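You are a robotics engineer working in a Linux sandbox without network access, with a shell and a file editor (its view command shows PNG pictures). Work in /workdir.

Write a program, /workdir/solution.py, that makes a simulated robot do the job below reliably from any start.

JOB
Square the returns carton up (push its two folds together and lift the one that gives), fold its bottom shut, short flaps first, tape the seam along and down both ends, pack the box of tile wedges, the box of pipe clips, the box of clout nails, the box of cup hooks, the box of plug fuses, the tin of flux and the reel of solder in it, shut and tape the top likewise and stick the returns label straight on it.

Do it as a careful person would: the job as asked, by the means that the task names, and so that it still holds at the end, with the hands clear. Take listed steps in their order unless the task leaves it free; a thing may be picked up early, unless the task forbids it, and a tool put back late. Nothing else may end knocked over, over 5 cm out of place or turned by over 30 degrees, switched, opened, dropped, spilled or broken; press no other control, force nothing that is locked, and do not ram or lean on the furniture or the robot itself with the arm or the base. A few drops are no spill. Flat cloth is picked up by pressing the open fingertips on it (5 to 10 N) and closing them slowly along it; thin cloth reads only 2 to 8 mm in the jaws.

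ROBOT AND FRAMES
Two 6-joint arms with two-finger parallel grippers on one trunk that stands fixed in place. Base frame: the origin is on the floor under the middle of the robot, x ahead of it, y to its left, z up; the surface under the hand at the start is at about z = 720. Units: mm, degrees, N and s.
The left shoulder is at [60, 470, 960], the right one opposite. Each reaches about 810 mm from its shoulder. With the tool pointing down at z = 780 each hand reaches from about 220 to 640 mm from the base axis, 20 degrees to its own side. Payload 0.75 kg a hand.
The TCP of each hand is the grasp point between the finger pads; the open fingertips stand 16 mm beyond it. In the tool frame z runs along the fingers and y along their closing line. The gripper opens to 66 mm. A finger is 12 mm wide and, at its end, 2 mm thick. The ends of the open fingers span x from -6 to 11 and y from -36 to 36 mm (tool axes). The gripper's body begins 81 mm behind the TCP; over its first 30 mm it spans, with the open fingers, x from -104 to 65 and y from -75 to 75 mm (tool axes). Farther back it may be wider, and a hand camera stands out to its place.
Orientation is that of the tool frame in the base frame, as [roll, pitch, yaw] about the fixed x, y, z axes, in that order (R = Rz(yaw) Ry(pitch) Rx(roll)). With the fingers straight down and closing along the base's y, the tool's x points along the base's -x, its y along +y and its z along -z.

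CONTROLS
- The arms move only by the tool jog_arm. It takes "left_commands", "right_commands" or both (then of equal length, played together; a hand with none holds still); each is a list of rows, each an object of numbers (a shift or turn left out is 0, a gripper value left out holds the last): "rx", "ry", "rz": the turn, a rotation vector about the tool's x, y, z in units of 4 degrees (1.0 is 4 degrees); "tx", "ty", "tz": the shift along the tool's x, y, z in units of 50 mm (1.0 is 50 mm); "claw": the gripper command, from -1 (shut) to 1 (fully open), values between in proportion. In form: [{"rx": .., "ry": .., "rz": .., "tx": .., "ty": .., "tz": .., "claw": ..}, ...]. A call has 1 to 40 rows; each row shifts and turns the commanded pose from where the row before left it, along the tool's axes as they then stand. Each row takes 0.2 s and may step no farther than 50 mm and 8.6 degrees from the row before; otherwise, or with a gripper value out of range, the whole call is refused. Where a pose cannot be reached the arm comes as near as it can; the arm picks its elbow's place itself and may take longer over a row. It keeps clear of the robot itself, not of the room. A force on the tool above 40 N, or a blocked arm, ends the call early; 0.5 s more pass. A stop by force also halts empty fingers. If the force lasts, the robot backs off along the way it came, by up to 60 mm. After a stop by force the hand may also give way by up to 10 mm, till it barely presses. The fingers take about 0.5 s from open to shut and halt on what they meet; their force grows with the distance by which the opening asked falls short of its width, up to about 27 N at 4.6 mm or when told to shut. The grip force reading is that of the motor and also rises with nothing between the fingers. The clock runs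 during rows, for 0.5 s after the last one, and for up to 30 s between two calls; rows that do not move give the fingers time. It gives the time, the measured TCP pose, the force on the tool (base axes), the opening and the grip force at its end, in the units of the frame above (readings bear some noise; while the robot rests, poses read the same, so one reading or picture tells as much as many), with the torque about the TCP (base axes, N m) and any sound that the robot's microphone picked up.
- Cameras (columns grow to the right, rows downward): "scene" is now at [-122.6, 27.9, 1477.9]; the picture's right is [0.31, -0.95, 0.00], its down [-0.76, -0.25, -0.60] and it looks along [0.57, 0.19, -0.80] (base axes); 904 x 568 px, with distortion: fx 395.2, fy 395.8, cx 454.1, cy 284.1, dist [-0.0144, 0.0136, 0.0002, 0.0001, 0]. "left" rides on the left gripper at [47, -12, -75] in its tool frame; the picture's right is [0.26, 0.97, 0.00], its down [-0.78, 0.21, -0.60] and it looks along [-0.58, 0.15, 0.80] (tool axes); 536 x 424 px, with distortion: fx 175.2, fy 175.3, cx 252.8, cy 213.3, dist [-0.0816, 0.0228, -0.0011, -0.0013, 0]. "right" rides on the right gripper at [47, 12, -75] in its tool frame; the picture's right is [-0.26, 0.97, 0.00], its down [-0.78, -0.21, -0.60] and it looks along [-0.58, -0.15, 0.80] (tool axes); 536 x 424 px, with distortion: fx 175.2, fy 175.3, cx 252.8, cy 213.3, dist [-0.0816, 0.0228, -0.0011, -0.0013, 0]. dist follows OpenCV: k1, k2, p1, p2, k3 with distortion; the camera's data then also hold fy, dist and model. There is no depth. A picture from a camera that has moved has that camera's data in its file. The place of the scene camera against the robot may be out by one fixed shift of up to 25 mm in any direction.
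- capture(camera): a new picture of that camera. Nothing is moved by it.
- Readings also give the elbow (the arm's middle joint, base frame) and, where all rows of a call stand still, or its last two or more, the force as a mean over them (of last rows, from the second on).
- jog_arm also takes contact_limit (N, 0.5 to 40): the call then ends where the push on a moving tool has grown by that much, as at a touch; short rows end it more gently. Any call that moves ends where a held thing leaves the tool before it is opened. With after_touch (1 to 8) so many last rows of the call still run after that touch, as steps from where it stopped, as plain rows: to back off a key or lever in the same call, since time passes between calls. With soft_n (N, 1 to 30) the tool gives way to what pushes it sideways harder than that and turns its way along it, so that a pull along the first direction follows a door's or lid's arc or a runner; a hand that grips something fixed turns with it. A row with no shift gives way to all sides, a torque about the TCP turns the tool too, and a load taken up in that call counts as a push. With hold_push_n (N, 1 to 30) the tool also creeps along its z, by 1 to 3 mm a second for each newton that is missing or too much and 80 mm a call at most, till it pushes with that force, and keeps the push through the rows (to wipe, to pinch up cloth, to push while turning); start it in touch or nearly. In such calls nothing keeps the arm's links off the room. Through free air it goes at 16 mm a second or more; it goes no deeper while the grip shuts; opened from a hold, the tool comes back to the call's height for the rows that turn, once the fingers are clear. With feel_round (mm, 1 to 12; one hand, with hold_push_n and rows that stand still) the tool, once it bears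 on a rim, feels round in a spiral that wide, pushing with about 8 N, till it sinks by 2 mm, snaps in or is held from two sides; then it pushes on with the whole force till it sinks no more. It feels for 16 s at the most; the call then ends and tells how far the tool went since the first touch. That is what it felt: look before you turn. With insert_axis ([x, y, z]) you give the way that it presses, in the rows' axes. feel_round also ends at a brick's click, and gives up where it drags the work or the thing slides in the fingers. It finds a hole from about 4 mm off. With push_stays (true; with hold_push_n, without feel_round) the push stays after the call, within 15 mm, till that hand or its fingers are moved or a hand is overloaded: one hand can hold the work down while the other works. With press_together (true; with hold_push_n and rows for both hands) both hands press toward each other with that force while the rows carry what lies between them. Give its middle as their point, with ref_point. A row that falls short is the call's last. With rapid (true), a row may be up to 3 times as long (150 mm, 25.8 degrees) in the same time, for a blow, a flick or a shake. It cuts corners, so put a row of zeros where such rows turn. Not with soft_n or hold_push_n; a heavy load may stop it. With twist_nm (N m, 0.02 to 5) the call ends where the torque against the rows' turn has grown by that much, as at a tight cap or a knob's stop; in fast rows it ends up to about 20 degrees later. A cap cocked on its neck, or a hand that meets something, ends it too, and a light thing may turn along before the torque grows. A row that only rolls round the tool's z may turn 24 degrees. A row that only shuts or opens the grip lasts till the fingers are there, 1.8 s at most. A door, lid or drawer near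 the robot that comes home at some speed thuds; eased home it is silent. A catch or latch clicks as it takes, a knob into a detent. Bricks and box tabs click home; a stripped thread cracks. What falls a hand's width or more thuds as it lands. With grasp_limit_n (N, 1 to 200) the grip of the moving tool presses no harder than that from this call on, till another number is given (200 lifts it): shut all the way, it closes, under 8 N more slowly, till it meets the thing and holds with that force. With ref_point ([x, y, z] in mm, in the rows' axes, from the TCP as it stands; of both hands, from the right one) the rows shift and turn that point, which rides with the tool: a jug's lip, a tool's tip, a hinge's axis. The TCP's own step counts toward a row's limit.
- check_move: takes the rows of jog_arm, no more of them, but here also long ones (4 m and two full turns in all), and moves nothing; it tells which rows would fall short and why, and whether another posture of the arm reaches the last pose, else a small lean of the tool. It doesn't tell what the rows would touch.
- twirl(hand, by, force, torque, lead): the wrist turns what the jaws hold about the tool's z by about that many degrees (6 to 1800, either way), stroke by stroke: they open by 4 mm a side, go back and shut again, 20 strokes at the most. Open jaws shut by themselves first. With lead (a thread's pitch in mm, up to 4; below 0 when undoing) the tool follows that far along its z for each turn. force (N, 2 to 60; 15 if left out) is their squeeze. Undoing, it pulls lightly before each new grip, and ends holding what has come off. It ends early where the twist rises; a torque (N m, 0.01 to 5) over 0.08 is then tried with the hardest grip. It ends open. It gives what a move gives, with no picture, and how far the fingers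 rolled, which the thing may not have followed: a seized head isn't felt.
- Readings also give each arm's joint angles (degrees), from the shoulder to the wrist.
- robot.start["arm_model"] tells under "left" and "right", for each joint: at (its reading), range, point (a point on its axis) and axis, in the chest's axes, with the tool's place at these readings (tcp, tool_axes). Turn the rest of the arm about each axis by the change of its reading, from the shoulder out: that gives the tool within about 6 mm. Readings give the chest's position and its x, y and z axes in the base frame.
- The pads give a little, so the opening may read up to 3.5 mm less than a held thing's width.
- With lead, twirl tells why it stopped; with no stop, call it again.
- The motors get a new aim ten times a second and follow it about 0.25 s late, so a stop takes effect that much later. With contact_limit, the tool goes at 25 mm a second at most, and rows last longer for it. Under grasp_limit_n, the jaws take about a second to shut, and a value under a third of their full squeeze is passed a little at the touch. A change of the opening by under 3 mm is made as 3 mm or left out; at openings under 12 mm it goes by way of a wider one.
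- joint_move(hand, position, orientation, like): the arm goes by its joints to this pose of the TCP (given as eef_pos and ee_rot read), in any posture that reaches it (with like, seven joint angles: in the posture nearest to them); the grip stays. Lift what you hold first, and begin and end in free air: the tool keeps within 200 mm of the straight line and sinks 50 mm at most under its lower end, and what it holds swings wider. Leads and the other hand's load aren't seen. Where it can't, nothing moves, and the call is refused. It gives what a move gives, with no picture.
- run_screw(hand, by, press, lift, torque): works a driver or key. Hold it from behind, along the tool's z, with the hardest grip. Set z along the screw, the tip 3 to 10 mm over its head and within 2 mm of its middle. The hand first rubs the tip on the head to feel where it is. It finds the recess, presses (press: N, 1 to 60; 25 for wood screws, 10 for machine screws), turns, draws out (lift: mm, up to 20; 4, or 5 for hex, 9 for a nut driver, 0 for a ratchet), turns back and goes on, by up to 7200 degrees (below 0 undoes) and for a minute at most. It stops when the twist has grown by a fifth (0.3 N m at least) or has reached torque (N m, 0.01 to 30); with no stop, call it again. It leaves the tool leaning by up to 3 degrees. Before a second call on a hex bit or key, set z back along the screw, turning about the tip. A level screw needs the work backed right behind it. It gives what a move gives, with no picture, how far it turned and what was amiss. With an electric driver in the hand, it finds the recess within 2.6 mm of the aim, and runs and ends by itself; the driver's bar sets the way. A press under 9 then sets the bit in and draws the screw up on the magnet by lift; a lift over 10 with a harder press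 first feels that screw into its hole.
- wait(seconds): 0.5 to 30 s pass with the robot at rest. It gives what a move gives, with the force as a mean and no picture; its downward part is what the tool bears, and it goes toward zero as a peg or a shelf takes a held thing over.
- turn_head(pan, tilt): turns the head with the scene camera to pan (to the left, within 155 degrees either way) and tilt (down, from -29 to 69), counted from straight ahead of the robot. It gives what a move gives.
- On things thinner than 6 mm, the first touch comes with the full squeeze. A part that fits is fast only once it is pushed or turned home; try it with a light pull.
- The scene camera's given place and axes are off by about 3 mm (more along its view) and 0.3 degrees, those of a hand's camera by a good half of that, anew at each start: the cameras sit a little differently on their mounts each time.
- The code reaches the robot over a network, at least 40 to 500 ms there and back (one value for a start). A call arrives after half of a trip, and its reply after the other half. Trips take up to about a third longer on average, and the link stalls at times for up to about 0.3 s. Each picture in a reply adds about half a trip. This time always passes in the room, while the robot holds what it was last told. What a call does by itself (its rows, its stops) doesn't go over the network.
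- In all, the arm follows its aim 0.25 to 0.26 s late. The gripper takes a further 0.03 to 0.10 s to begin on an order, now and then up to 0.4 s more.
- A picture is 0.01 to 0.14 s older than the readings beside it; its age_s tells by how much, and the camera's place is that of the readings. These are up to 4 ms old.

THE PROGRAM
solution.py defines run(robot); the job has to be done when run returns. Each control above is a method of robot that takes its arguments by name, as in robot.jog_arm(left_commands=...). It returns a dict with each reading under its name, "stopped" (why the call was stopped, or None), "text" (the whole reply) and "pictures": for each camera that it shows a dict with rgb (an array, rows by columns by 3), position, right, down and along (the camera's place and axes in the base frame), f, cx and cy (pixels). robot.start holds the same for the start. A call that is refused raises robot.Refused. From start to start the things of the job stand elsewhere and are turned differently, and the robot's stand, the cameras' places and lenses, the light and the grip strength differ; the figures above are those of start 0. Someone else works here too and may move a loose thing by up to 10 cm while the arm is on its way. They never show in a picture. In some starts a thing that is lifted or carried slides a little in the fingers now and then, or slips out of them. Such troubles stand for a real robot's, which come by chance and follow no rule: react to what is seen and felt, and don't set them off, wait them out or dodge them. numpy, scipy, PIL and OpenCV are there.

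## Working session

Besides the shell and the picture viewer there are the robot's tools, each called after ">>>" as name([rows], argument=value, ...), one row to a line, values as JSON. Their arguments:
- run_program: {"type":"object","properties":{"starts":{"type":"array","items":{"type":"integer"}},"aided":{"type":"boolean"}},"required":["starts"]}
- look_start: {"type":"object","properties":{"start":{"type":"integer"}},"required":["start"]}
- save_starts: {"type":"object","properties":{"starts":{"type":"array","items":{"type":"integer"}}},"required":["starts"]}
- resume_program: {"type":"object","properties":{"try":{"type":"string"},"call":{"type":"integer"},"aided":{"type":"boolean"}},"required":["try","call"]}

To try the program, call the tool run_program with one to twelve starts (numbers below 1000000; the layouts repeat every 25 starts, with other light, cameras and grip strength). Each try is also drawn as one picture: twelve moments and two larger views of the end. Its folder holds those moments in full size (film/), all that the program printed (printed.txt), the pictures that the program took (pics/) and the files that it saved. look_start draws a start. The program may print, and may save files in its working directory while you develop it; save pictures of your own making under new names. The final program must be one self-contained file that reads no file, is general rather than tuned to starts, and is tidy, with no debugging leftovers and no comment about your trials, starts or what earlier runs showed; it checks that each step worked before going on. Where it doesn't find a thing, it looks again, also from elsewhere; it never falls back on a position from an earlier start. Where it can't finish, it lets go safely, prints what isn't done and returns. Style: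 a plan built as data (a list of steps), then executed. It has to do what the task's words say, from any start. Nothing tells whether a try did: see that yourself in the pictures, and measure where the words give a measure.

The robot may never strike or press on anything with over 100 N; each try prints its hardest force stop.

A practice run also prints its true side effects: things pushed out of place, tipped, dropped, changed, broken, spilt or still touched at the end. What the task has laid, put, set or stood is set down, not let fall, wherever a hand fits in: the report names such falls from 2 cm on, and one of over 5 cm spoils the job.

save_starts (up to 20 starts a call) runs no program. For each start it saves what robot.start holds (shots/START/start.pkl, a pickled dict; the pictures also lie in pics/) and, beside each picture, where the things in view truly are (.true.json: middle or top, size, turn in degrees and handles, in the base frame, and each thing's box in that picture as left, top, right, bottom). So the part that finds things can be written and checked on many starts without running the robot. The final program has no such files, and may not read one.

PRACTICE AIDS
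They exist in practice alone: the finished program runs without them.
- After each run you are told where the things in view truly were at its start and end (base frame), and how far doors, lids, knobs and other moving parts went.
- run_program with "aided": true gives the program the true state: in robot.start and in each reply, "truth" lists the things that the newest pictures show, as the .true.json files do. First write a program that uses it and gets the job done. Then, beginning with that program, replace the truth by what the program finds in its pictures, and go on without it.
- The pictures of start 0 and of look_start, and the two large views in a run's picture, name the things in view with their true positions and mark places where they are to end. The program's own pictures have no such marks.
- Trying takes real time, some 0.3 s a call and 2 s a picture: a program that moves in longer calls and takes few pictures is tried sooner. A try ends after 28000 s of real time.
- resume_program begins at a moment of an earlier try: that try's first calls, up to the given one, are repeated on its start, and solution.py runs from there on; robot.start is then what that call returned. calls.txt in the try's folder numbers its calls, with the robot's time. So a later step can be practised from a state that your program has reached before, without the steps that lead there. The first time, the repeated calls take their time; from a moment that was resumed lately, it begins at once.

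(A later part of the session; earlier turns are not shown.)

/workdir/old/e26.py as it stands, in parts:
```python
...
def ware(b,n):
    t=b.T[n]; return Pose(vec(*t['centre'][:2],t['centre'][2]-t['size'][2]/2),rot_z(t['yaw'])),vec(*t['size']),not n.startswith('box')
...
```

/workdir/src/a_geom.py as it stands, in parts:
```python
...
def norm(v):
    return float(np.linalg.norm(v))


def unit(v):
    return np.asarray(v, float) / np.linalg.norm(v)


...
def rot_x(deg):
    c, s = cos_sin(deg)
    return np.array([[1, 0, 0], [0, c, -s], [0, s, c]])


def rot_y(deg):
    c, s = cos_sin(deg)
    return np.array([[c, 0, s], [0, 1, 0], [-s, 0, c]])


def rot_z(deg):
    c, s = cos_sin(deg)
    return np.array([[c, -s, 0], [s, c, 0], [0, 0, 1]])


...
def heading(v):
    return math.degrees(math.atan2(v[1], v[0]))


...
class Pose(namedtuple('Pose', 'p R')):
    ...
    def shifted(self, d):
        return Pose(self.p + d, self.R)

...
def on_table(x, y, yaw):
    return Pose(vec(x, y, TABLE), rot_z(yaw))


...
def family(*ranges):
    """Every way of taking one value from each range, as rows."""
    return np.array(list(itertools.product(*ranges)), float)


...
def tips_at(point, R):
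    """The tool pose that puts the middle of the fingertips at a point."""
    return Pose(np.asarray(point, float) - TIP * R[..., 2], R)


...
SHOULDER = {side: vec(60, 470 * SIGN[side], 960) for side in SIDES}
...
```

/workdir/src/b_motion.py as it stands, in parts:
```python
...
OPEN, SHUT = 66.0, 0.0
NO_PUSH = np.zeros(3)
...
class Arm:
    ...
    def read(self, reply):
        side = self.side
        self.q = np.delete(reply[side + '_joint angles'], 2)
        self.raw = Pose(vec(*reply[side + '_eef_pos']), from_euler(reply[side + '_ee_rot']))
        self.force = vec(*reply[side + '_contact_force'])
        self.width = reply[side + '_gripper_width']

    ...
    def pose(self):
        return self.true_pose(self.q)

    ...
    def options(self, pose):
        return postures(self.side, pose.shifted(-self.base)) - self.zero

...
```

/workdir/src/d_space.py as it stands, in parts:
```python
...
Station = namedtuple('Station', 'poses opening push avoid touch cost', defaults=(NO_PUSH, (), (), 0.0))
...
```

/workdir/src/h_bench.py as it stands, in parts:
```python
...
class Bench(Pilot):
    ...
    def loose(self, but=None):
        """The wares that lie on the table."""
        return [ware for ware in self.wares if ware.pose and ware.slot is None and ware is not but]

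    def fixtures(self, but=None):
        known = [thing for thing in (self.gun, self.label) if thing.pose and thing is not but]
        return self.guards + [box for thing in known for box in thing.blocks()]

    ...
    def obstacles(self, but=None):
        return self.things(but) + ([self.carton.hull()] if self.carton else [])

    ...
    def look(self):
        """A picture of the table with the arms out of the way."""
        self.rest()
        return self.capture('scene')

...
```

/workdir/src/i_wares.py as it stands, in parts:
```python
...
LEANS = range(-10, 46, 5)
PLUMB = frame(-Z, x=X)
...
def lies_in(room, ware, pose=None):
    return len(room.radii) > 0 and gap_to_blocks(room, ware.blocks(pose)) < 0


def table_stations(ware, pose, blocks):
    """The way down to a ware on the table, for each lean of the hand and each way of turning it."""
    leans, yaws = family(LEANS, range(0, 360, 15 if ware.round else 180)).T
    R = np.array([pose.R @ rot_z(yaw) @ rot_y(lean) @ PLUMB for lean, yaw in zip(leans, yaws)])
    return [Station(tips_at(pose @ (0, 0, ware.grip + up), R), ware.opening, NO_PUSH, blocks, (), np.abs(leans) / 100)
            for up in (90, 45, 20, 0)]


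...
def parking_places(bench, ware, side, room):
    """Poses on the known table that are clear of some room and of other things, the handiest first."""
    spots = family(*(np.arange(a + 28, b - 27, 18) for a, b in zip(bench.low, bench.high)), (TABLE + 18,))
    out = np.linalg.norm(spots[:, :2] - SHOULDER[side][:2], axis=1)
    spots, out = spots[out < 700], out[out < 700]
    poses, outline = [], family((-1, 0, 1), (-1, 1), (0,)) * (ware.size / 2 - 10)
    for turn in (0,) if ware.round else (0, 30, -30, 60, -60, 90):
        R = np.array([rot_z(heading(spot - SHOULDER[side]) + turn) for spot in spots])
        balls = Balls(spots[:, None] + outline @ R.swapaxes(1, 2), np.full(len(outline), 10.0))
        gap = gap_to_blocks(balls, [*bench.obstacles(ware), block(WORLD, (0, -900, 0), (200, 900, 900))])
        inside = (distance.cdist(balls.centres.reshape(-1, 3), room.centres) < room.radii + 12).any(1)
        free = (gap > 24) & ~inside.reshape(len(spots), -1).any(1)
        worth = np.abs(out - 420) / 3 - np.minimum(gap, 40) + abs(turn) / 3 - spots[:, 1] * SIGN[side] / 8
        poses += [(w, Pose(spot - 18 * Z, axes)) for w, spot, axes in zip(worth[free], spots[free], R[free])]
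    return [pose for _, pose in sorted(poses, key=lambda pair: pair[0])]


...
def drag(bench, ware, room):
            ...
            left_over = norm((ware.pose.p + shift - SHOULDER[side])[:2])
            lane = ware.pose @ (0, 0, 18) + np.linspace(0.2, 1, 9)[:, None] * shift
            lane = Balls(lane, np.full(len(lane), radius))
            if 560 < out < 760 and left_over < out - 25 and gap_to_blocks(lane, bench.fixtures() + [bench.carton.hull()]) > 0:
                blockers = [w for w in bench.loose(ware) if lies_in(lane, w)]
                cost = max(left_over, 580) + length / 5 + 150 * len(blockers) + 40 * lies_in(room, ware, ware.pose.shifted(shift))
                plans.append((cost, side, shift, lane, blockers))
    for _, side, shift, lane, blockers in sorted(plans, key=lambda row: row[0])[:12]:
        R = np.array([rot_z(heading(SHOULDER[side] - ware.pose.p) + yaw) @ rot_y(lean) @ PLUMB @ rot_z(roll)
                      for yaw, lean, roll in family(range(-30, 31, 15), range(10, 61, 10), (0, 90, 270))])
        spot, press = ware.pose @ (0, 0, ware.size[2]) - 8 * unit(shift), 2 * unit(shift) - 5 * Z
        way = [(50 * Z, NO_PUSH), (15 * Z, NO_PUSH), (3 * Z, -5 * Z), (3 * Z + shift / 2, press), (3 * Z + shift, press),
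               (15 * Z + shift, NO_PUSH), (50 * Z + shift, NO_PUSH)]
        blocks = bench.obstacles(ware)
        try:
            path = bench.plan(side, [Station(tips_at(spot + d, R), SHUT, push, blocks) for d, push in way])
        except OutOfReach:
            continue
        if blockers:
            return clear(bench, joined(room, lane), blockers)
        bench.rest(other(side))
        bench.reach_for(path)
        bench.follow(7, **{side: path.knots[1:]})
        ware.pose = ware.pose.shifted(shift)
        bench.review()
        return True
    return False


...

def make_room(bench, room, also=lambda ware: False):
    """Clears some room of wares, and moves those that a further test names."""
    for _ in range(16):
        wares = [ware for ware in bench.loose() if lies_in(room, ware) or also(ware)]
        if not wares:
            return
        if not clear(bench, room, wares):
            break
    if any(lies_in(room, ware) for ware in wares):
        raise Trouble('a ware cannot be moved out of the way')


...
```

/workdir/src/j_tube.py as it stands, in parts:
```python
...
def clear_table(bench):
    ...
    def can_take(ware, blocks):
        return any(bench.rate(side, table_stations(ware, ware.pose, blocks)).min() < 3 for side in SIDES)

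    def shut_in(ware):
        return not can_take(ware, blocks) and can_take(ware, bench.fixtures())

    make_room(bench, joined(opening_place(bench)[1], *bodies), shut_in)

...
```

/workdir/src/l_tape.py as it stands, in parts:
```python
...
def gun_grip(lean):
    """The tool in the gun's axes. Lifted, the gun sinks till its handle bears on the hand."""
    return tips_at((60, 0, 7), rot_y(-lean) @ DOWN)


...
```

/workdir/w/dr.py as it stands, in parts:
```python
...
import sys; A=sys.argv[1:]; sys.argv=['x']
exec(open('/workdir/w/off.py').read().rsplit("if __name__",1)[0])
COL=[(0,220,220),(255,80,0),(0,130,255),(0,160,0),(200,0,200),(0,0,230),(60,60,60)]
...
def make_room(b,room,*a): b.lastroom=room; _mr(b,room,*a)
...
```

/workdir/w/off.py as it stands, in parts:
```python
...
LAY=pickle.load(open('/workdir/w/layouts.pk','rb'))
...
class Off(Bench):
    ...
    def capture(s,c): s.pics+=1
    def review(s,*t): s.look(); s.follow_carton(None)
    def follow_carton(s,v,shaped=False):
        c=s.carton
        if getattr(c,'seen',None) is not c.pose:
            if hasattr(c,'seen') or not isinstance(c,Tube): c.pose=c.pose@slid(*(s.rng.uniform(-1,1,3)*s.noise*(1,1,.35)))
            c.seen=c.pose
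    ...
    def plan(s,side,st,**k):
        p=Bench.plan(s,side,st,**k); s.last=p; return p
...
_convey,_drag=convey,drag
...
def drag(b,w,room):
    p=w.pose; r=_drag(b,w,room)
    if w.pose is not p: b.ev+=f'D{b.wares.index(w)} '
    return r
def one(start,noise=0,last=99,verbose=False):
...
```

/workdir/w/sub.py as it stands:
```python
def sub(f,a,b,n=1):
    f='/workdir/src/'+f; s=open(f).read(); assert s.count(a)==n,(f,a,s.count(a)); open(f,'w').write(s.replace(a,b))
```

```bash
cd /workdir
python3 - <<'Q'
exec(open('/workdir/w/sub.py').read())
sub('i_wares.py','''    leans, yaws = family(LEANS, range(0, 360, 15 if ware.round else 180)).T
    R = np.array([pose.R @ rot_z(yaw) @ rot_y(lean) @ PLUMB for lean, yaw in zip(leans, yaws)])
    return [Station(tips_at(pose @ (0, 0, ware.grip + up), R), ware.opening, NO_PUSH, blocks, (), np.abs(leans) / 100)
            for up in (90, 45, 20, 0)]''','''    ways = family(LEANS, range(0, 360, 15), (0,)) if ware.round else family(LEANS, (0, 180), (-8, 0, 8))
    R = np.array([pose.R @ rot_z(yaw) @ rot_x(tilt) @ rot_y(lean) @ PLUMB for lean, yaw, tilt in ways])
    grip, cost = pose @ (0, 0, ware.grip) + np.abs(ways[:, 2:]) / 4 * Z, np.abs(ways) @ (0.01, 0, 0.1)
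    return [Station(tips_at(grip + up * Z, R), ware.opening, NO_PUSH, blocks, (), cost) for up in (90, 45, 20, 0)]''')
sub('i_wares.py','''        R = np.array([rot_z(heading(SHOULDER[side] - ware.pose.p) + yaw) @ rot_y(lean) @ PLUMB @ rot_z(roll)
                      for yaw, lean, roll in family(range(-30, 31, 15), range(10, 61, 10), (0, 90, 270))])
        spot, press = ware.pose @ (0, 0, ware.size[2]) - 8 * unit(shift), 2 * unit(shift) - 5 * Z
        way = [(50 * Z, NO_PUSH), (15 * Z, NO_PUSH), (3 * Z, -5 * Z), (3 * Z + shift / 2, press), (3 * Z + shift, press),
               (15 * Z + shift, NO_PUSH), (50 * Z + shift, NO_PUSH)]
        blocks = bench.obstacles(ware)
        try:
            path = bench.plan(side, [Station(tips_at(spot + d, R), SHUT, push, blocks) for d, push in way])''','''        ways = family(range(-30, 31, 15), range(10, 51, 5), (0, 90, 180, 270))
        R = np.array([rot_z(heading(SHOULDER[side] - ware.pose.p) + yaw) @ rot_y(lean) @ PLUMB @ rot_z(roll)
                      for yaw, lean, roll in ways])
        spot, press = ware.pose @ (0, 0, ware.size[2]), 2.5 * unit(shift) - 6 * Z
        way = [(50 * Z, NO_PUSH), (15 * Z, NO_PUSH), (3 * Z, -6 * Z), *((3 * Z + f * shift, press) for f in (0.3, 0.65, 1)),
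               (15 * Z + shift, NO_PUSH), (50 * Z + shift, NO_PUSH)]
        blocks, cost = bench.obstacles(ware), ways[:, 1] / 60 + ways[:, 2] % 180 / 300
        try:
            path = bench.plan(side, [Station(tips_at(spot + d, R), SHUT, push, blocks, (), cost) for d, push in way])''')
sub('i_wares.py','''        ware.pose = ware.pose.shifted(shift)
        bench.review()''','''        ware.pose, ware.near = None, ware.pose.p + shift / 2
        bench.review()''')
sub('i_wares.py','''def make_room(bench, room, also=lambda ware: False):
    """Clears some room of wares, and moves those that a further test names."""
    for _ in range(16):
        wares = [ware for ware in bench.loose() if lies_in(room, ware) or also(ware)]
''','''def make_room(bench, room, also=()):
    """Clears some room of wares, and moves some others too if it can."""
    places = {ware: ware.pose.p for ware in also}
    for _ in range(16):
        wares = [ware for ware in bench.loose()
                 if lies_in(room, ware) or ware in places and norm(ware.pose.p - places[ware]) < 10]
''')
sub('j_tube.py','''    def shut_in(ware):
        return not can_take(ware, blocks) and can_take(ware, bench.fixtures())

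''','''    shut_in = [ware for ware in bench.loose() if not can_take(ware, blocks) and can_take(ware, bench.fixtures())]
''')
Q
python3 - <<'Q'
s=open('/workdir/w/off.py').read()
s=s.replace('''    p=w.pose; r=_drag(b,w,room)
    if w.pose is not p: b.ev+=f'D{b.wares.index(w)} '
''','''    b.was=p=w.pose; r=_drag(b,w,room)
    if w.pose is not p: b.ev+=f'D{b.wares.index(w)} '
''').replace('''    def review(s,*t): s.look(); s.follow_carton(None)''','''    def review(s,*t):
        for w in s.wares:
            if not w.pose and not w.slot: w.pose=s.was.shifted(2*(w.near-s.was.p))
        s.look(); s.follow_carton(None)''')
open('/workdir/w/off.py','w').write(s)
Q
cat src/l_tape.py src/m_label.py; export OMP_NUM_THREADS=1 OPENBLAS_NUM_THREADS=1; time python3 w/dr.py 3 4 19 24 14 5
```

```text
# ---------------------------------------------------------------- taping

def gun_grip(lean):
    """The tool in the gun's axes. Lifted, the gun sinks till its handle bears on the hand."""
    return tips_at((60, 0, 7), rot_y(-lean) @ DOWN)


ROLLER, GUN_HOLD = vec(235.3, -33.5, GUN_LIFT), gun_grip(36)
GUN_BALLS = np.array([[u, 0, 0, 17] for u in range(-50, 80, 20)]
                     + [[133 + 29 * c, 25 + 29 * s, 0, 25] for c, s in map(cos_sin, range(0, 360, 30))]
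                     + [[u, v, w, 12] for u, v in ((190, -15), (205, -15), (235, -33)) for w in (-17, 0, 17)], float)
GUN_LOAD = Load(np.column_stack([GUN_HOLD.local(GUN_BALLS[:, :3] + GUN_LIFT * Z), GUN_BALLS[:, 3]]), 4.5,
                GUN_HOLD.local((130, 10, GUN_LIFT)), GUN_HOLD.local(ROLLER), GUN_HOLD.R.T @ Z)
# The knots of the tape's way at which the roller has met the far wall, has left it, holds the flaps and meets the near wall.
ON_FAR_WALL, ON_TOP, HOLDING, ON_NEAR_WALL = 3, 10, 15, 35


def roller_station(carton, blocks, x, z, slopes, push=(0, 0), like=None, sway=(0,)):
    """The gun with its roller on the seam's line, z above the top, and its nose down by one of some slopes."""
    slopes, rolls, yaws = family(slopes, sway, sway).T
    R = np.array([rot_z(yaw) @ rot_x(roll) @ rot_y(-slope) @ frame(Y, x=-X) for slope, roll, yaw in zip(slopes, rolls, yaws)])
    cost = (np.abs(rolls) + np.abs(yaws)) / 6 + (np.abs(slopes - like) / 20 if like else 0)
    return Station(carton.pose @ Pose(vec(x, 0, carton.top + z) - R @ ROLLER, R) @ GUN_HOLD, SHUT,
                   carton.pose.R @ vec(push[0], 0, push[1]), blocks, [carton.body()], cost)


def tape_stations(carton, blocks, depth):
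    """Up the far wall from a depth, along the top, down the near wall, and there the blade tipped into the tape."""
    at, steep, flat = partial(roller_station, carton, blocks), range(80, 96, 5), range(22, 39, 4)
    way = [at(-136 - gap, -depth, steep, (force, 0), 88) for gap, force in ((25, 0), (8, 0), (0, 6))]
    way += [at(-136, -down, steep, (6, 0), 85) for down in (30, 15, 5)]
    way += [at(-124 - 12 * c, 12 * s, range(70, 91, 5), (3, -2 * s), 80) for c, s in map(cos_sin, (0, 30, 60, 90))]
    way += [at(x, 12, range(22, 86, 4), (1.5, -min(9, (x + 132) / 4.5)), 55, range(-8, 9, 4)) for x in range(-114, 115, 12)]
    way += [at(x, z, flat, push, 28) for x, z, push in (
        (130, 12, (2, -5)), (148, 10, (3, -1)), (150, -5, (2, -2)), (140, -15, (0, -2)), (137, -20, (-7, -2)),
        (137, -32, (-7, -2)), (137, -depth, (-7, -2)))]
    for slope in (42, 50, 56, 61):
        c, s = cos_sin(slope)
        way.append(at(125 + max(12, 24.5 * s - 11 * c), -depth, (slope,), (-5, 0)))
    return way + [at(x, z, (58,)) for x, z in ((145, -depth), (172, -depth), (175, 40))]


def straddle_stations(carton, blocks):
    """The open left jaws press both long flaps shut at the near end."""
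    leans, yaws, rolls = family(range(30, 61, 10), range(-30, 1, 10), (0, 180)).T
    R = carton.pose.R @ np.array([rot_z(yaw) @ rot_y(lean) @ DOWN @ rot_z(roll) for lean, yaw, roll in zip(leans, yaws, rolls)])
    return [Station(tips_at(carton.pose @ (95, 0, carton.top + up), R), OPEN, -force * Z, blocks, carton.walls(), np.abs(yaws) / 60)
            for up, force in ((80, 0), (44, 2), (20, 14), (3, 14))]


def steady_stations(carton, blocks):
    """The shut left fingertips hold the carton down beside the seam."""
    leans, yaws, rolls = family((30, 45, 60), range(-120, -29, 30), (0, 180)).T
    R = carton.pose.R @ np.array([rot_z(yaw) @ rot_y(lean) @ DOWN @ rot_z(roll) for lean, yaw, roll in zip(leans, yaws, rolls)])
    return [Station(tips_at(carton.pose @ (-20, -68, carton.top + up), R), SHUT, -force * Z, blocks, carton.walls(),
                    np.abs(leans - 50) / 40 + np.abs(yaws + 90) / 60) for up, force in ((40, 0), (8, 0), (3, 14))]


def take_gun(bench):
    gun, arm = bench.gun, bench.right

    def path(stay):
        return bench.plan('right', [Station(stack([(gun.pose @ gun_grip(34)).shifted(up * Z)]), 50, NO_PUSH, bench.things(gun))
                                    for up in (70, 30, 0)], stay=stay)

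    bench.reach_for(path(False))
    bench.check_from_hand(gun, 'right')
    down = path(True)
    bench.tread([down], 0, None, 12)
    bench.grip(right=SHUT)
    if not 16 < arm.width < 27:
        raise Trouble('the grip has missed the tape gun')
    arm.load, arm.held = GUN_LOAD, Held(gun, bench.gun_home @ GUN_HOLD, bench.gun_home, arm.width)
    gun.pose = None
    bench.follow(12, right=slack(down.knots[::-1]))


def felt(bench, knots, axis):
    """The right hand's further knots, shifted by how far along an axis the roller has met the carton from where it should."""
    arm = bench.right
    miss = (arm.pose @ GUN_LOAD.point - arm.goal @ GUN_LOAD.point) @ axis
    return moved('right', knots, 0.8 * np.clip(miss, -10, 10) * axis)


def tape(bench):
    carton = bench.carton
    bench.review(bench.gun)
    seam, blocks = carton.pose.R[:, 0], bench.things(bench.gun)
    stations = tape_stations(carton, blocks, 56 if carton.top == BOTTOM_UP else 43)
    run = bench.plan('right', stations, turn=11, beside=[None], load=GUN_LOAD)
    first, second = (bench.swept('right', knots, GUN_LOAD) for knots in (run.knots[:HOLDING], run.knots[HOLDING - 1:]))
    press = bench.plan('left', straddle_stations(carton, blocks), beside=[None, None, None, first])
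    steady = bench.plan('left', steady_stations(carton, blocks), beside=[second])
    folds = dict(carton.folds)
    bench.reach_for(press)
    bench.tread([press], 1, None, 8)
    carton.folds.update(dict.fromkeys(LONG, 90))
    try:
        take_gun(bench)
        bench.reach_for(run)
        bench.heard = ''
        bench.tread([run], 1, ON_FAR_WALL, 5, 3)
        bench.follow(5, 3, right=felt(bench, run.knots[ON_FAR_WALL:ON_TOP], seam) + run.knots[ON_TOP:HOLDING])
        if 'rip' not in bench.heard:
            raise Trouble('the tape has not caught on the carton')
    except Trouble:
        carton.folds = folds
        raise
    for way in (bench.left.goal, bench.left.goal.shifted(40 * Z),
                Way(bench.left.goal.shifted(carton.pose.R @ (30, -70, 50)), SHUT)):
        bench.move(left=way)
    bench.reach_for(steady)
    bench.tread([steady], 1, None, 8)
    bench.tread([run], HOLDING, ON_NEAR_WALL, 6, 3)
    bench.follow(5, 3, right=felt(bench, run.knots[ON_NEAR_WALL:], seam))
    bench.retreat(steady)
    bench.rest('left')
    put_back(bench, 'right')


def tape_cover(view, origin, along, across):
    """The share of a line on the carton along which the picture is more orange than to both sides of it."""
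    def tint(offsets):
        samples = Samples(view, origin + along[:, None] + np.array(offsets)[:, None] * across)
        return np.median(samples.red - samples.blue, 1)

    return np.mean(tint(range(-12, 13, 4)) > np.maximum(tint(range(-66, -37, 4)), tint(range(38, 67, 4))) + 0.1)


def check_tape(bench):
    carton, view = bench.carton, bench.look()
    bench.follow_carton(view, shaped=True)
    if min(carton.folds[flap] for flap in LONG) < 75:
        raise Trouble('the flaps are not held shut')
    carton.folds.update(dict.fromkeys(LONG, 90))
    seam, across = carton.pose.R[:, 0], carton.pose.R[:, 1]
    if tape_cover(view, carton.pose @ (0, 0, carton.top), np.arange(-108, 109, 6)[:, None] * seam, across) < 0.8:
        raise Trouble('the tape does not cover the seam')


def gun_misplaced(bench):
    gun = bench.gun
    return norm(gun.pose @ gun.middle - bench.gun_home @ gun.middle) > 28 or gun.pose.angle_to(bench.gun_home) > 16


def settle_gun(bench):
    """Sets the gun in its place once more if it has come to lie off it."""
    bench.find_again(bench.gun, bench.look())
    if gun_misplaced(bench):
        take_gun(bench)
        put_back(bench, 'right')


def check_gun(bench):
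    bench.find_again(bench.gun, bench.look())
    if gun_misplaced(bench):
        raise Trouble('the tape gun is not back in its place')


# ---------------------------------------------------------------- the label

LABEL_ROW = 44.0
LABEL_LOAD = Load(np.column_stack([family((-28, 0, 28), (-15, 15), (40, 75, 105)), np.full(18, 12)]), 0.05, TIP * Z, TIP * Z, None)
STUCK_LABEL = [Part('card', plate(134, 80, 0)), Part(None, plate(122, 82, 0)), Part('pale', plate(112, 74, 0)),
               Part(None, plate(96, 60, 0))]


def pinch_station(pose, point, tilt, opening, avoid=(), touch=()):
    """Jaws that close upward and point along a pose's x, down by a tilt; either finger may be on top."""
    R = np.array([frame(rot_y(tilt) @ X, x=s * Y) for s in (1, -1)])
    return Station(pose @ tips_at(point, R), opening, NO_PUSH, avoid, touch)


def peel_stations(bench):
    """In at the label's free end, and up and back with it."""
    pose, blocks = bench.label.pose.shifted((LABEL_LIFT + 4) * Z), bench.obstacles(bench.label)
    way = [(-100, 55, 24), (-97, 0, 24), (-67, 0, 24), (-43, 0, 24), (-43, 10, SHUT), (-43, 25, SHUT), (-53, 50, SHUT),
           (-63, 90, SHUT), (-93, 120, SHUT)]
    return [pinch_station(pose, (x, 0, z), 28, opening, blocks) for x, z, opening in way]


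def laying_stations(carton):
    """The label's hanging end touches down first; the rest is swung down after it, and the jaws draw off."""
    pose = carton.pose @ Pose(vec(0, LABEL_ROW, carton.top), rot_z(180))
    way = [(-27, 90, 20, SHUT), (-27, 60, 20, SHUT)]
    way += [(57 - 98 * cos_sin(angle)[0], 3 + 98 * cos_sin(angle)[1], tilt, SHUT)
            for angle, tilt in ((30, 20), (22, 20), (15, 22), (8, 25), (2, 28))]
    way += [(-41, 10, 28, 12), (-55, 10, 28, 12), (-75, 14, 28, 12), (-85, 40, 28, 12)]
    return [pinch_station(pose, (x, 0, z), tilt, opening, (), [carton.body()]) for x, z, tilt, opening in way]


def stick_label(bench):
    arm = bench.right
    bench.review(bench.label)
    lay = laying_stations(bench.carton)
    if arm.load is not LABEL_LOAD:
        pick = [(bench.rate('right', peel_stations(bench)) + bench.rate('right', lay)).argmin()]
        bench.reach_for(bench.plan('right', picked(peel_stations(bench), pick)))
        bench.check_from_hand(bench.label, 'right')
        peel = bench.plan('right', picked(peel_stations(bench), pick), stay=True)
        bench.tread([peel], 0, 2, 12)
        bench.tread([peel], 2, 4, 6)
        bench.grip(right=SHUT)
        bench.tread([peel], 4, None, 5)
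        arm.load = LABEL_LOAD
        arm.label_side = pick
    path = bench.plan('right', picked(lay, arm.label_side), load=NO_LOAD)
    bench.reach_for(path)
    arm.load = NO_LOAD
    bench.tread([path], 1, 7, 5)
    bench.grip(right=12)
    bench.tread([path], 7, None, 5)


def stuck_label(bench):
    """How a label on the carton's top suits a picture."""
    carton, view = bench.carton, bench.look()
    bench.follow_carton(view)
    spots = [carton.pose @ Pose(vec(x, LABEL_ROW - 4, carton.top), np.eye(3)) for x in (0, -30, 30)]
    return max((fit(lambda: STUCK_LABEL, [view], spot, slack=8) for spot in spots), key=lambda f: f.quality)


def check_label(bench):
    if stuck_label(bench).quality < 0:
        raise Trouble('no label shows on the carton')


def press_label(bench):
    """Dabs the label down; wiping would drag the carton."""
    label, carton = stuck_label(bench).pose, bench.carton
    R = np.array([carton.pose.R @ rot_z(yaw) @ rot_y(lean) @ DOWN for yaw, lean in family(range(0, 360, 30), (0, 10, 20))])
    spots = [(-44, 20), (-44, -20), (-8, -20), (-8, 20), (22, 20), (22, -20), (46, -20), (46, 20)]
    way = [(*spots[0], 45, 0)] + [(*spot, up, force) for spot in spots for up, force in ((14, 0), (2, 6), (14, 0))]
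    path = bench.plan('right', [Station(tips_at(label @ (x, y, up), R), SHUT, -force * Z, (), [carton.body()])
                                for x, y, up, force in way + [(*spots[-1], 45, 0)]])
    bench.reach_for(path)
    bench.tread([path], 1, None, 6)


def check_label_straight(bench):
    seen = stuck_label(bench)
    if seen.quality < 0 or abs(wrap(yaw_of(seen.pose) - yaw_of(bench.carton.pose), 180)) > 8:
        raise Trouble('the label does not lie straight on the carton')
3 T0l1.3 T1l1.9 T1l1.7 T1l1.7 T1l1.7 T1l1.7 T1l1.7 T1l1.7 T1l1.7 T1l1.7 T1l1.7 T1l1.7 T1l1.7 T1l1.7 T1l1.7 T1l1.7 FAIL[1 clear the working room: a ware cannot be moved out of the way] | 254s 32pics cpu20
4 T0l1.4 T1l2.6 T2l2.2 K(-15,15,-2) !6:2.5 p0l2.6 p1l2.9 p2l2.1 p3l2.6 p4l4.7 p5l2.1 p6l2.4 !17:2.7  | 793s 61pics cpu23
24 T0l3.4 T1l3.1 D2 T2r5.9 K(-30,75,12) p0l2.6 p1l3.4 p2r2.7 p3l2.8 p4l4.2 p5l2.5 p6l2.4 !17:2.7  | 841s 62pics cpu28
19 T3l1.6 T3l2.0 T3l2.0 T3l2.0 T3l2.0 T3l2.0 T3l2.0 T3l2.0 T3l2.0 T3l2.0 T3l2.0 T3l2.0 T3l2.0 T3l2.0 T3l2.0 T3l2.0 FAIL[1 clear the working room: a ware cannot be moved out of the way] | 240s 32pics cpu31
14 T2l1.3 K(15,0,-1) p0l3.1 T1l3.3 p1l3.3 p2l2.1 p3l2.6 p4l2.6 p5l1.9 p6l4.5 !17:2.7  | 774s 59pics cpu20
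5 T1l1.6 T4l2.2 !6:2.7 D0 p0l3.5 p1l3.0 p2l2.3 p3l2.6 p4l2.9 p5l2.0 p6l2.6 !17:2.7  | 766s 60pics cpu20
(882, 1050, 3)
real	1m16.069s
user	2m18.247s
sys	0m5.449s
```

```bash
cd /workdir; python3 - <<'Q'
exec(open('/workdir/w/sub.py').read())
sub('i_wares.py','''    poses, outline = [], family((-1, 0, 1), (-1, 1), (0,)) * (ware.size / 2 - 10)
''','''    poses, outline = [], family((-1, 0, 1), (-1, 1), (0,)) * (ware.size / 2 - 10) + (ware.size[2] - 28) * Z
''')
sub('i_wares.py','room.radii + 12','room.radii + 18')
Q
cat > w/t21.py <<'Q'
import sys; A=sys.argv[1:]; sys.argv=['x']
exec(open('/workdir/w/off.py').read().rsplit("if __name__",1)[0])
b=Off(Fake)
for s in range(25):
    g=on_table(*LAY[s]['gun']); o=[]
    for up in (80,30,0):
        q=b.right.options((g@gun_grip(35)).shifted(up*Z)); o.append(q[np.abs(q[:,3]).argmin()][3:].round().astype(int).tolist())
    print(s,np.round(LAY[s]['gun']).astype(int).tolist(),o,np.round(LAY[s]['label']).astype(int).tolist())
Q
python3 w/t21.py
```

```text
0 [367, -447, 18] [[-61, -11, 47], [-31, -20, 15], [-24, -25, 7]] [708, -230, -9]
1 [355, -564, 25] [[77, 28, -122], [-82, -27, 35], [-72, -28, 23]] [676, -369, -27]
2 [328, -357, -39] [[-64, 38, 128], [-78, 34, 146], [-86, 34, 156]] [713, -268, 29]
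3 [381, -527, 18] [[88, 19, -118], [-63, -21, 32], [-52, -24, 20]] [716, -377, -3]
4 [355, -433, 29] [[-75, -16, 51], [-44, -22, 19], [-35, -27, 9]] [677, -321, 35]
5 [385, -514, 9] [[-75, -12, 58], [-40, -18, 22], [-31, -22, 13]] [695, -368, -8]
6 [327, -462, 11] [[-35, -12, 25], [-16, -24, 5], [-13, -31, 1]] [640, -264, 7]
7 [326, -553, 6] [[-74, -17, 48], [-44, -24, 16], [-36, -30, 7]] [615, -395, 0]
8 [293, -517, -9] [[-7, -12, 5], [-3, -29, 1], [-3, -37, 0]] [670, -415, 8]
9 [366, -447, -1] [[29, -8, -24], [12, -19, -6], [9, -25, -3]] [714, -248, 10]
10 [345, -523, 15] [[-80, -18, 52], [-51, -24, 21], [-41, -28, 10]] [668, -308, -3]
11 [326, -452, 7] [[-13, -10, 9], [-6, -24, 2], [-4, -32, 0]] [615, -295, 0]
12 [351, -348, -7] [[-89, 20, 120], [64, -22, -30], [52, -26, -18]] [693, -279, 35]
13 [393, -552, -3] [[-68, -8, 58], [-29, -15, 18], [-22, -20, 10]] [621, -388, -1]
14 [294, -479, 8] [[-33, -14, 21], [-16, -29, 3], [-12, -38, -1]] [632, -312, -16]
15 [393, -577, 3] [[-90, -14, 69], [-56, -17, 34], [-44, -20, 21]] [666, -359, 15]
16 [510, -443, -5] [[-35, 10, 43], [-82, 6, 90], [60, -6, -52]] [688, -267, -9]
17 [369, -460, 5] [[-19, -7, 15], [-7, -18, 4], [-5, -25, 2]] [654, -297, 5]
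18 [382, -398, 5] [[50, -7, -43], [20, -16, -11], [15, -22, -6]] [665, -245, 0]
19 [250, -430, 15] [[-10, -15, 6], [-4, -36, 0], [-4, -47, -1]] [583, -363, 3]
20 [305, -460, 5] [[-10, -12, 7], [-4, -27, 1], [-4, -36, 0]] [712, -249, 3]
21 [373, -347, -12] [[-80, 22, 115], [75, -23, -39], [64, -25, -26]] [711, -259, 13]
22 [330, -448, 4] [[4, -10, -3], [2, -24, -1], [1, -31, 0]] [615, -295, 0]
23 [334, -396, 2] [[52, -12, -38], [26, -22, -10], [20, -29, -4]] [638, -261, 1]
24 [256, -525, 3] [[-54, -18, 31], [-28, -34, 1], [-22, -43, -6]] [548, -317, 32]
```

```bash
cd /workdir; cat src/k_flaps.py src/e_carton.py
```

```text
# ---------------------------------------------------------------- folding flaps

# A crease springs back by two fifths, so a short flap is tucked far in to stay out of the long flaps' way.
TUCKED, HELD, SPRUNG = 140, 105, 53


def flap_stations(carton, flap, way, blocks, along=0, later=()):
    """Shut fingers on a flap, for each fold, reach from the crease, gap and force of a way. They end clear of later blocks.

    Fingers that push an upright flap overhang it and bear on its edge. That presses the light carton down."""
    hinge = carton.hinge(flap)
    leans, tilts, rolls = family(range(-20, 61, 10), range(-60, 61, 10), range(0, 360, 90)).T
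    R = hinge.R @ np.array([rot_x(tilt) @ rot_y(lean) @ DOWN @ rot_z(roll) for lean, tilt, roll in zip(leans, tilts, rolls)])
    stations, centring = [], 50 * np.sin(np.radians(tilts))[:, None] * hinge.R[:, 1]
    for fold, reach, gap, force in way:
        axes, board = carton.flap(flap, fold), [carton.flap_block(flap, fold)]
        avoid = [*carton.blocks(but=[flap]), *blocks, *(board if gap > 20 else ()), *(later if fold == way[-1][0] else ())]
        aside = way[-1][0] == 0 or flap in LONG and fold == 90
        barred = leans > (10 * (fold > 20) if flap == RIGHT else -10) if force and fold < 40 else (leans < 30) & aside
        stations.append(Station(tips_at(axes @ (4 + gap, along, reach) + centring, R), SHUT, -force * axes.R[:, 0], avoid, board,
                                np.where(barred, np.inf, np.abs(tilts) / 100 + np.minimum(rolls, 1) * (way[-1][0] == TUCKED))))
    return stations


def folding(flap, last):
    """The way of fingers that fold a flap. Where the flap comes to lie on something, they end pressing the carton down."""
    reaches, forces = {90: ((55, 55), (3, 8, 9, 18)), HELD: ((45, 30), (2, 7, 8, 15)), TUCKED: ((45, 45), (2, 7, 7, 5.5))}[last]
    folds = [*range(0, 90, 15), *np.linspace(90, last, 4 if flap in SHORT else 1)]
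    way = [(fold, np.interp(fold, (45, 95), reaches), 12 * (fold == 0), np.interp(fold, (0, 15, 80, last), forces)) for fold in folds]
    return [(0, reaches[0], gap, 0) for gap in (55, 35)] + way


def check_folded(bench, side, flap, fold):
    """Feels whether a hand has got its flap as far as it should."""
    out, _, up = bench.carton.hinge(flap).local(bench.arms[side].pose @ (TIP * Z))
    if not -16 < math.degrees(math.atan2(4 - out, up)) % 360 - fold < (12 if flap in LONG else 25):
        raise Trouble('a flap does not go down')


def check_unmoved(bench, view):
    """Fingers that went their way have folded the flaps, unless the carton has gone with them."""
    before = bench.carton.pose
    bench.follow_carton(view)
    if norm(bench.carton.pose.p - before.p) > 30:
        raise Trouble('the carton has slid away from the fingers')


def fold_short_flaps(bench, last, along=0, later=()):
    """Tucks the near flap in and folds the far one, and holds them till their creases have set. Returns the hands' paths.

    Hands that sink between the long flaps sway a little, to slip off an edge that they may have met."""
    carton = bench.carton
    paths = with_room(bench, lambda blocks: bench.plan_both(
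        flap_stations(carton, NEAR, folding(NEAR, TUCKED), blocks),
        flap_stations(carton, FAR, folding(FAR, last), blocks, along, later), turn=15))
    bench.reach_for(*paths)
    bench.tread(paths, 1, -2, 6)
    bench.follow(6, **{path.side: [moved(path.side, path.knots[-3:-2], sway * carton.pose.R[:, 1])[0] for sway in (11, -11, 0)]
                       for path in paths[:1 + (last == TUCKED)]})
    bench.tread(paths, -2, None, 6)
    check_folded(bench, 'left', NEAR, TUCKED)
    check_folded(bench, 'right', FAR, last)
    bench.call('wait', seconds=26)
    return paths


def sweep(carton, flap):
    return [carton.flap_block(flap, fold) for fold in range(15, 91, 15)]


def fold_long_flaps(bench, way_out):
    """The left hand folds its flap and holds the carton by it. The right one then takes a way out and folds the other."""
    carton, paths = bench.carton, []
    for side, flap, later in (('left', LEFT, sweep(carton, RIGHT)), ('right', RIGHT, ())):
        if side == 'right':
            bench.follow(10, right=way_out)
        carton.folds.update(dict.fromkeys(SHORT, 90))
        paths.append(bench.plan(side, flap_stations(carton, flap, folding(flap, 90), bench.things(), 0, later), turn=15))
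        bench.reach_for(paths[-1])
        bench.tread(paths[-1:], 1, None, 6)
        check_folded(bench, side, flap, 90)
        if side == 'left':
            carton.folds[LEFT] = 90
            bench.follow_carton(bench.capture('scene'))
        carton.folds[flap] = SPRUNG
    bench.call('wait', seconds=25)
    for path in paths[::-1]:
        bench.retreat(path)
        bench.rest(path.side)
    check_unmoved(bench, bench.look())


def fold_bottom(bench):
    """The empty carton needs a finger behind it while the first long flap is pushed."""
    carton = bench.carton
    bench.review()
    if carton.folds[NEAR] == 0:
        bench.retreat(*fold_short_flaps(bench, TUCKED))
        carton.folds.update(dict.fromkeys(SHORT, 90))
        check_unmoved(bench, bench.look())
    backing = bench.plan('right', flap_stations(carton, RIGHT, [(0, 30, gap, 0) for gap in (45, 22, -1)], bench.things()))
    bench.reach_for(backing)
    bench.tread([backing], 1, None, 6)
    fold_long_flaps(bench, backing.knots[::-1])


def fold_top(bench):
    """Over the wares only the near short flap can be tucked in; the far one is held down till a long flap covers it."""
    carton, way_out = bench.carton, []
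    keep_site(bench)
    if carton.folds[LEFT] == 0:
        near, far = fold_short_flaps(bench, HELD, -35, sweep(carton, LEFT))
        bench.retreat(near)
        way_out = slack(far.knots[-1:])
        for shift in ((0, 0, 35), (-5, 10, 25), (-5, 10, 30), (0, 10, 30)):
            way_out += moved('right', way_out[-1:], carton.pose.R @ shift)
    fold_long_flaps(bench, way_out)


def check_flaps(bench):
    if min(bench.sight_carton(bench.look(), shaped=True).shape) < 20:
        raise Trouble('a long flap has not kept its fold')


# ---------------------------------------------------------------- moving the carton between both hands

def squeezing_paths(bench, blocks, height, start, way, force):
    """Open fingertips press on both long walls and take the axes between them from a start along a way."""
    hull = bench.carton.hull()
    moments = [(start, 35, 0), (start, 10, 0), *((axes, 0, force) for axes in (start, *way)), (way[-1], 10, 0), (way[-1], 35, 0)]
    slopes, rolls = family(range(-50, 51, 10), (0, 180)).T

    def stations(s):
        R = np.array([rot_x(s * slope) @ frame(-s * Y, y=X) @ rot_z(roll) for slope, roll in zip(slopes, rolls)])
        return [Station(axes @ tips_at((0, s * (HALF_WIDTH + 2 + gap), 0), R), OPEN, -s * push * axes.R[:, 1], blocks + [TOP],
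                        [Block(axes.ahead(hull.half[2] - height), hull.half)], np.abs(slopes) / 60)
                for axes, gap, push in moments]

    return bench.plan_both(stations(-1), stations(1), turn=26 if len(way) > 4 else None)


def turn_over(bench):
    carton, site, height = bench.carton, work_sites(bench)[1], 105

    def paths_for(blocks):
        start, end = carton.pose.shifted(height * Z), site.shifted((carton.top - height) * Z)
        plans = []
        for sense in (1, -1):
            way = [start.shifted(up * Z) for up in (40, 80)]
            way += [carton.pose.toward(site, angle / 180) @ Pose(215 * Z, rot_y(sense * angle)) for angle in range(0, 181, 15)]
            way += [end @ Pose(up * Z, rot_y(180)) for up in (90, 50, 15, -2)]
            with suppress(OutOfReach):
                plans.append(squeezing_paths(bench, blocks, height, start, way, 12))
        if not plans:
            raise OutOfReach('the hands cannot turn the carton over')
        return min(plans, key=lambda paths: sum(path.cost for path in paths))

    bench.review()
    make_room(bench, ground(Carton(site, UPRIGHT).body(), 15))
    paths = with_room(bench, paths_for)
    bench.reach_for(*paths)
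    bench.tread(paths, 1, None, 10, 4)
    bench.carton = Carton(site, UPRIGHT)
    bench.reserved = joined(ground(bench.carton.body(), 35), *(ground(box, 45) for box in bench.gun.blocks()))


def slide(bench, site):
    start, end = bench.carton.pose.shifted(75 * Z), site.shifted(75 * Z)
    paths = squeezing_paths(bench, bench.things(), 75, start, [start.toward(end, 0.5), end], 14)
    bench.reach_for(*paths)
    bench.tread(paths, 1, None, 8, 4)
    bench.carton.pose = site


def off_site(bench, number, leeway):
    site, pose = work_sites(bench)[number], bench.carton.pose
    return norm(site.p - pose.p) > leeway or site.angle_to(pose) > leeway / 3


def keep_site(bench, number=2):
    """Slides the upright carton to one of its sites, unless it stands there."""
    bench.review()
    if off_site(bench, number, 25):
        slide(bench, work_sites(bench)[number])
        bench.review()


def check_site(bench, number):
    bench.review()
    if off_site(bench, number, 45):
        raise Trouble('the carton does not stand where it should')


# ---------------------------------------------------------------- the carton

HALF_LENGTH, HALF_WIDTH, BOARD, FLAP = 122.0, 87.0, 4.0, 86.0
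BOTTOM_UP, UPRIGHT = 189.0, 105.0
NEAR, FAR, LEFT, RIGHT = 0, 180, -90, 90
SHORT, LONG = (NEAR, FAR), (LEFT, RIGHT)
HALF_TUBE = 137.0


class Tube:
    """The carton lying open-ended on a long wall. Its pose lies under that wall's middle, with x away from the robot.

    The short walls rise by an angle from the right: 0 is flat and 90 square."""

    def __init__(self, pose, angle):
        self.pose, self.angle = pose, angle

    def hull(self):
        c, s = cos_sin(self.angle)
        return block(self.pose, (-HALF_TUBE, -122 - 170 * max(c, 0), 0), (HALF_TUBE, 122 - 170 * min(c, 0), 10 + 168 * s))


class Carton:
    """The standing carton. Its pose lies on the table under its middle, with x along the seam and toward the robot.

    An upper flap is named by the heading of its wall in those axes. Its fold is 0 upright and 90 shut."""

    def __init__(self, pose, top):
        self.pose, self.top = pose, top
        self.folds = dict.fromkeys(SHORT + LONG, 0.0)

    def hinge(self, flap):
        """Axes in the middle of a flap's crease: x outward, z up."""
        out, height = (HALF_LENGTH, self.top - 6) if flap in SHORT else (HALF_WIDTH, self.top - 2)
        return self.pose @ Pose(rot_z(flap) @ vec(out, 0, height), rot_z(flap))

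    def flap(self, flap, fold):
        """Axes of a folded flap: x out of its outer face, z from the crease to its edge."""
        return self.hinge(flap) @ turned(rot_y(-fold))

    def flap_block(self, flap, fold=None):
        half = HALF_WIDTH - 4 if flap in SHORT else HALF_LENGTH - 1
        return block(self.flap(flap, self.folds[flap] if fold is None else fold), (-2, -half, 0), (2, half, FLAP))

    def walls(self):
        return [block(self.hinge(flap), (-2, -half, -self.top), (2, half, 0))
                for flaps, half in ((SHORT, HALF_WIDTH), (LONG, HALF_LENGTH)) for flap in flaps]

    def blocks(self, but=()):
        return self.walls() + [self.flap_block(flap) for flap in self.folds if flap not in but]

    def body(self, above=0):
        return block(self.pose, (-HALF_LENGTH - 2, -HALF_WIDTH - 2, 0), (HALF_LENGTH + 2, HALF_WIDTH + 2, self.top + above))

    def hull(self):
        return self.body(max(FLAP * max(cos_sin(fold)[0], 0) for fold in self.folds.values()))
```

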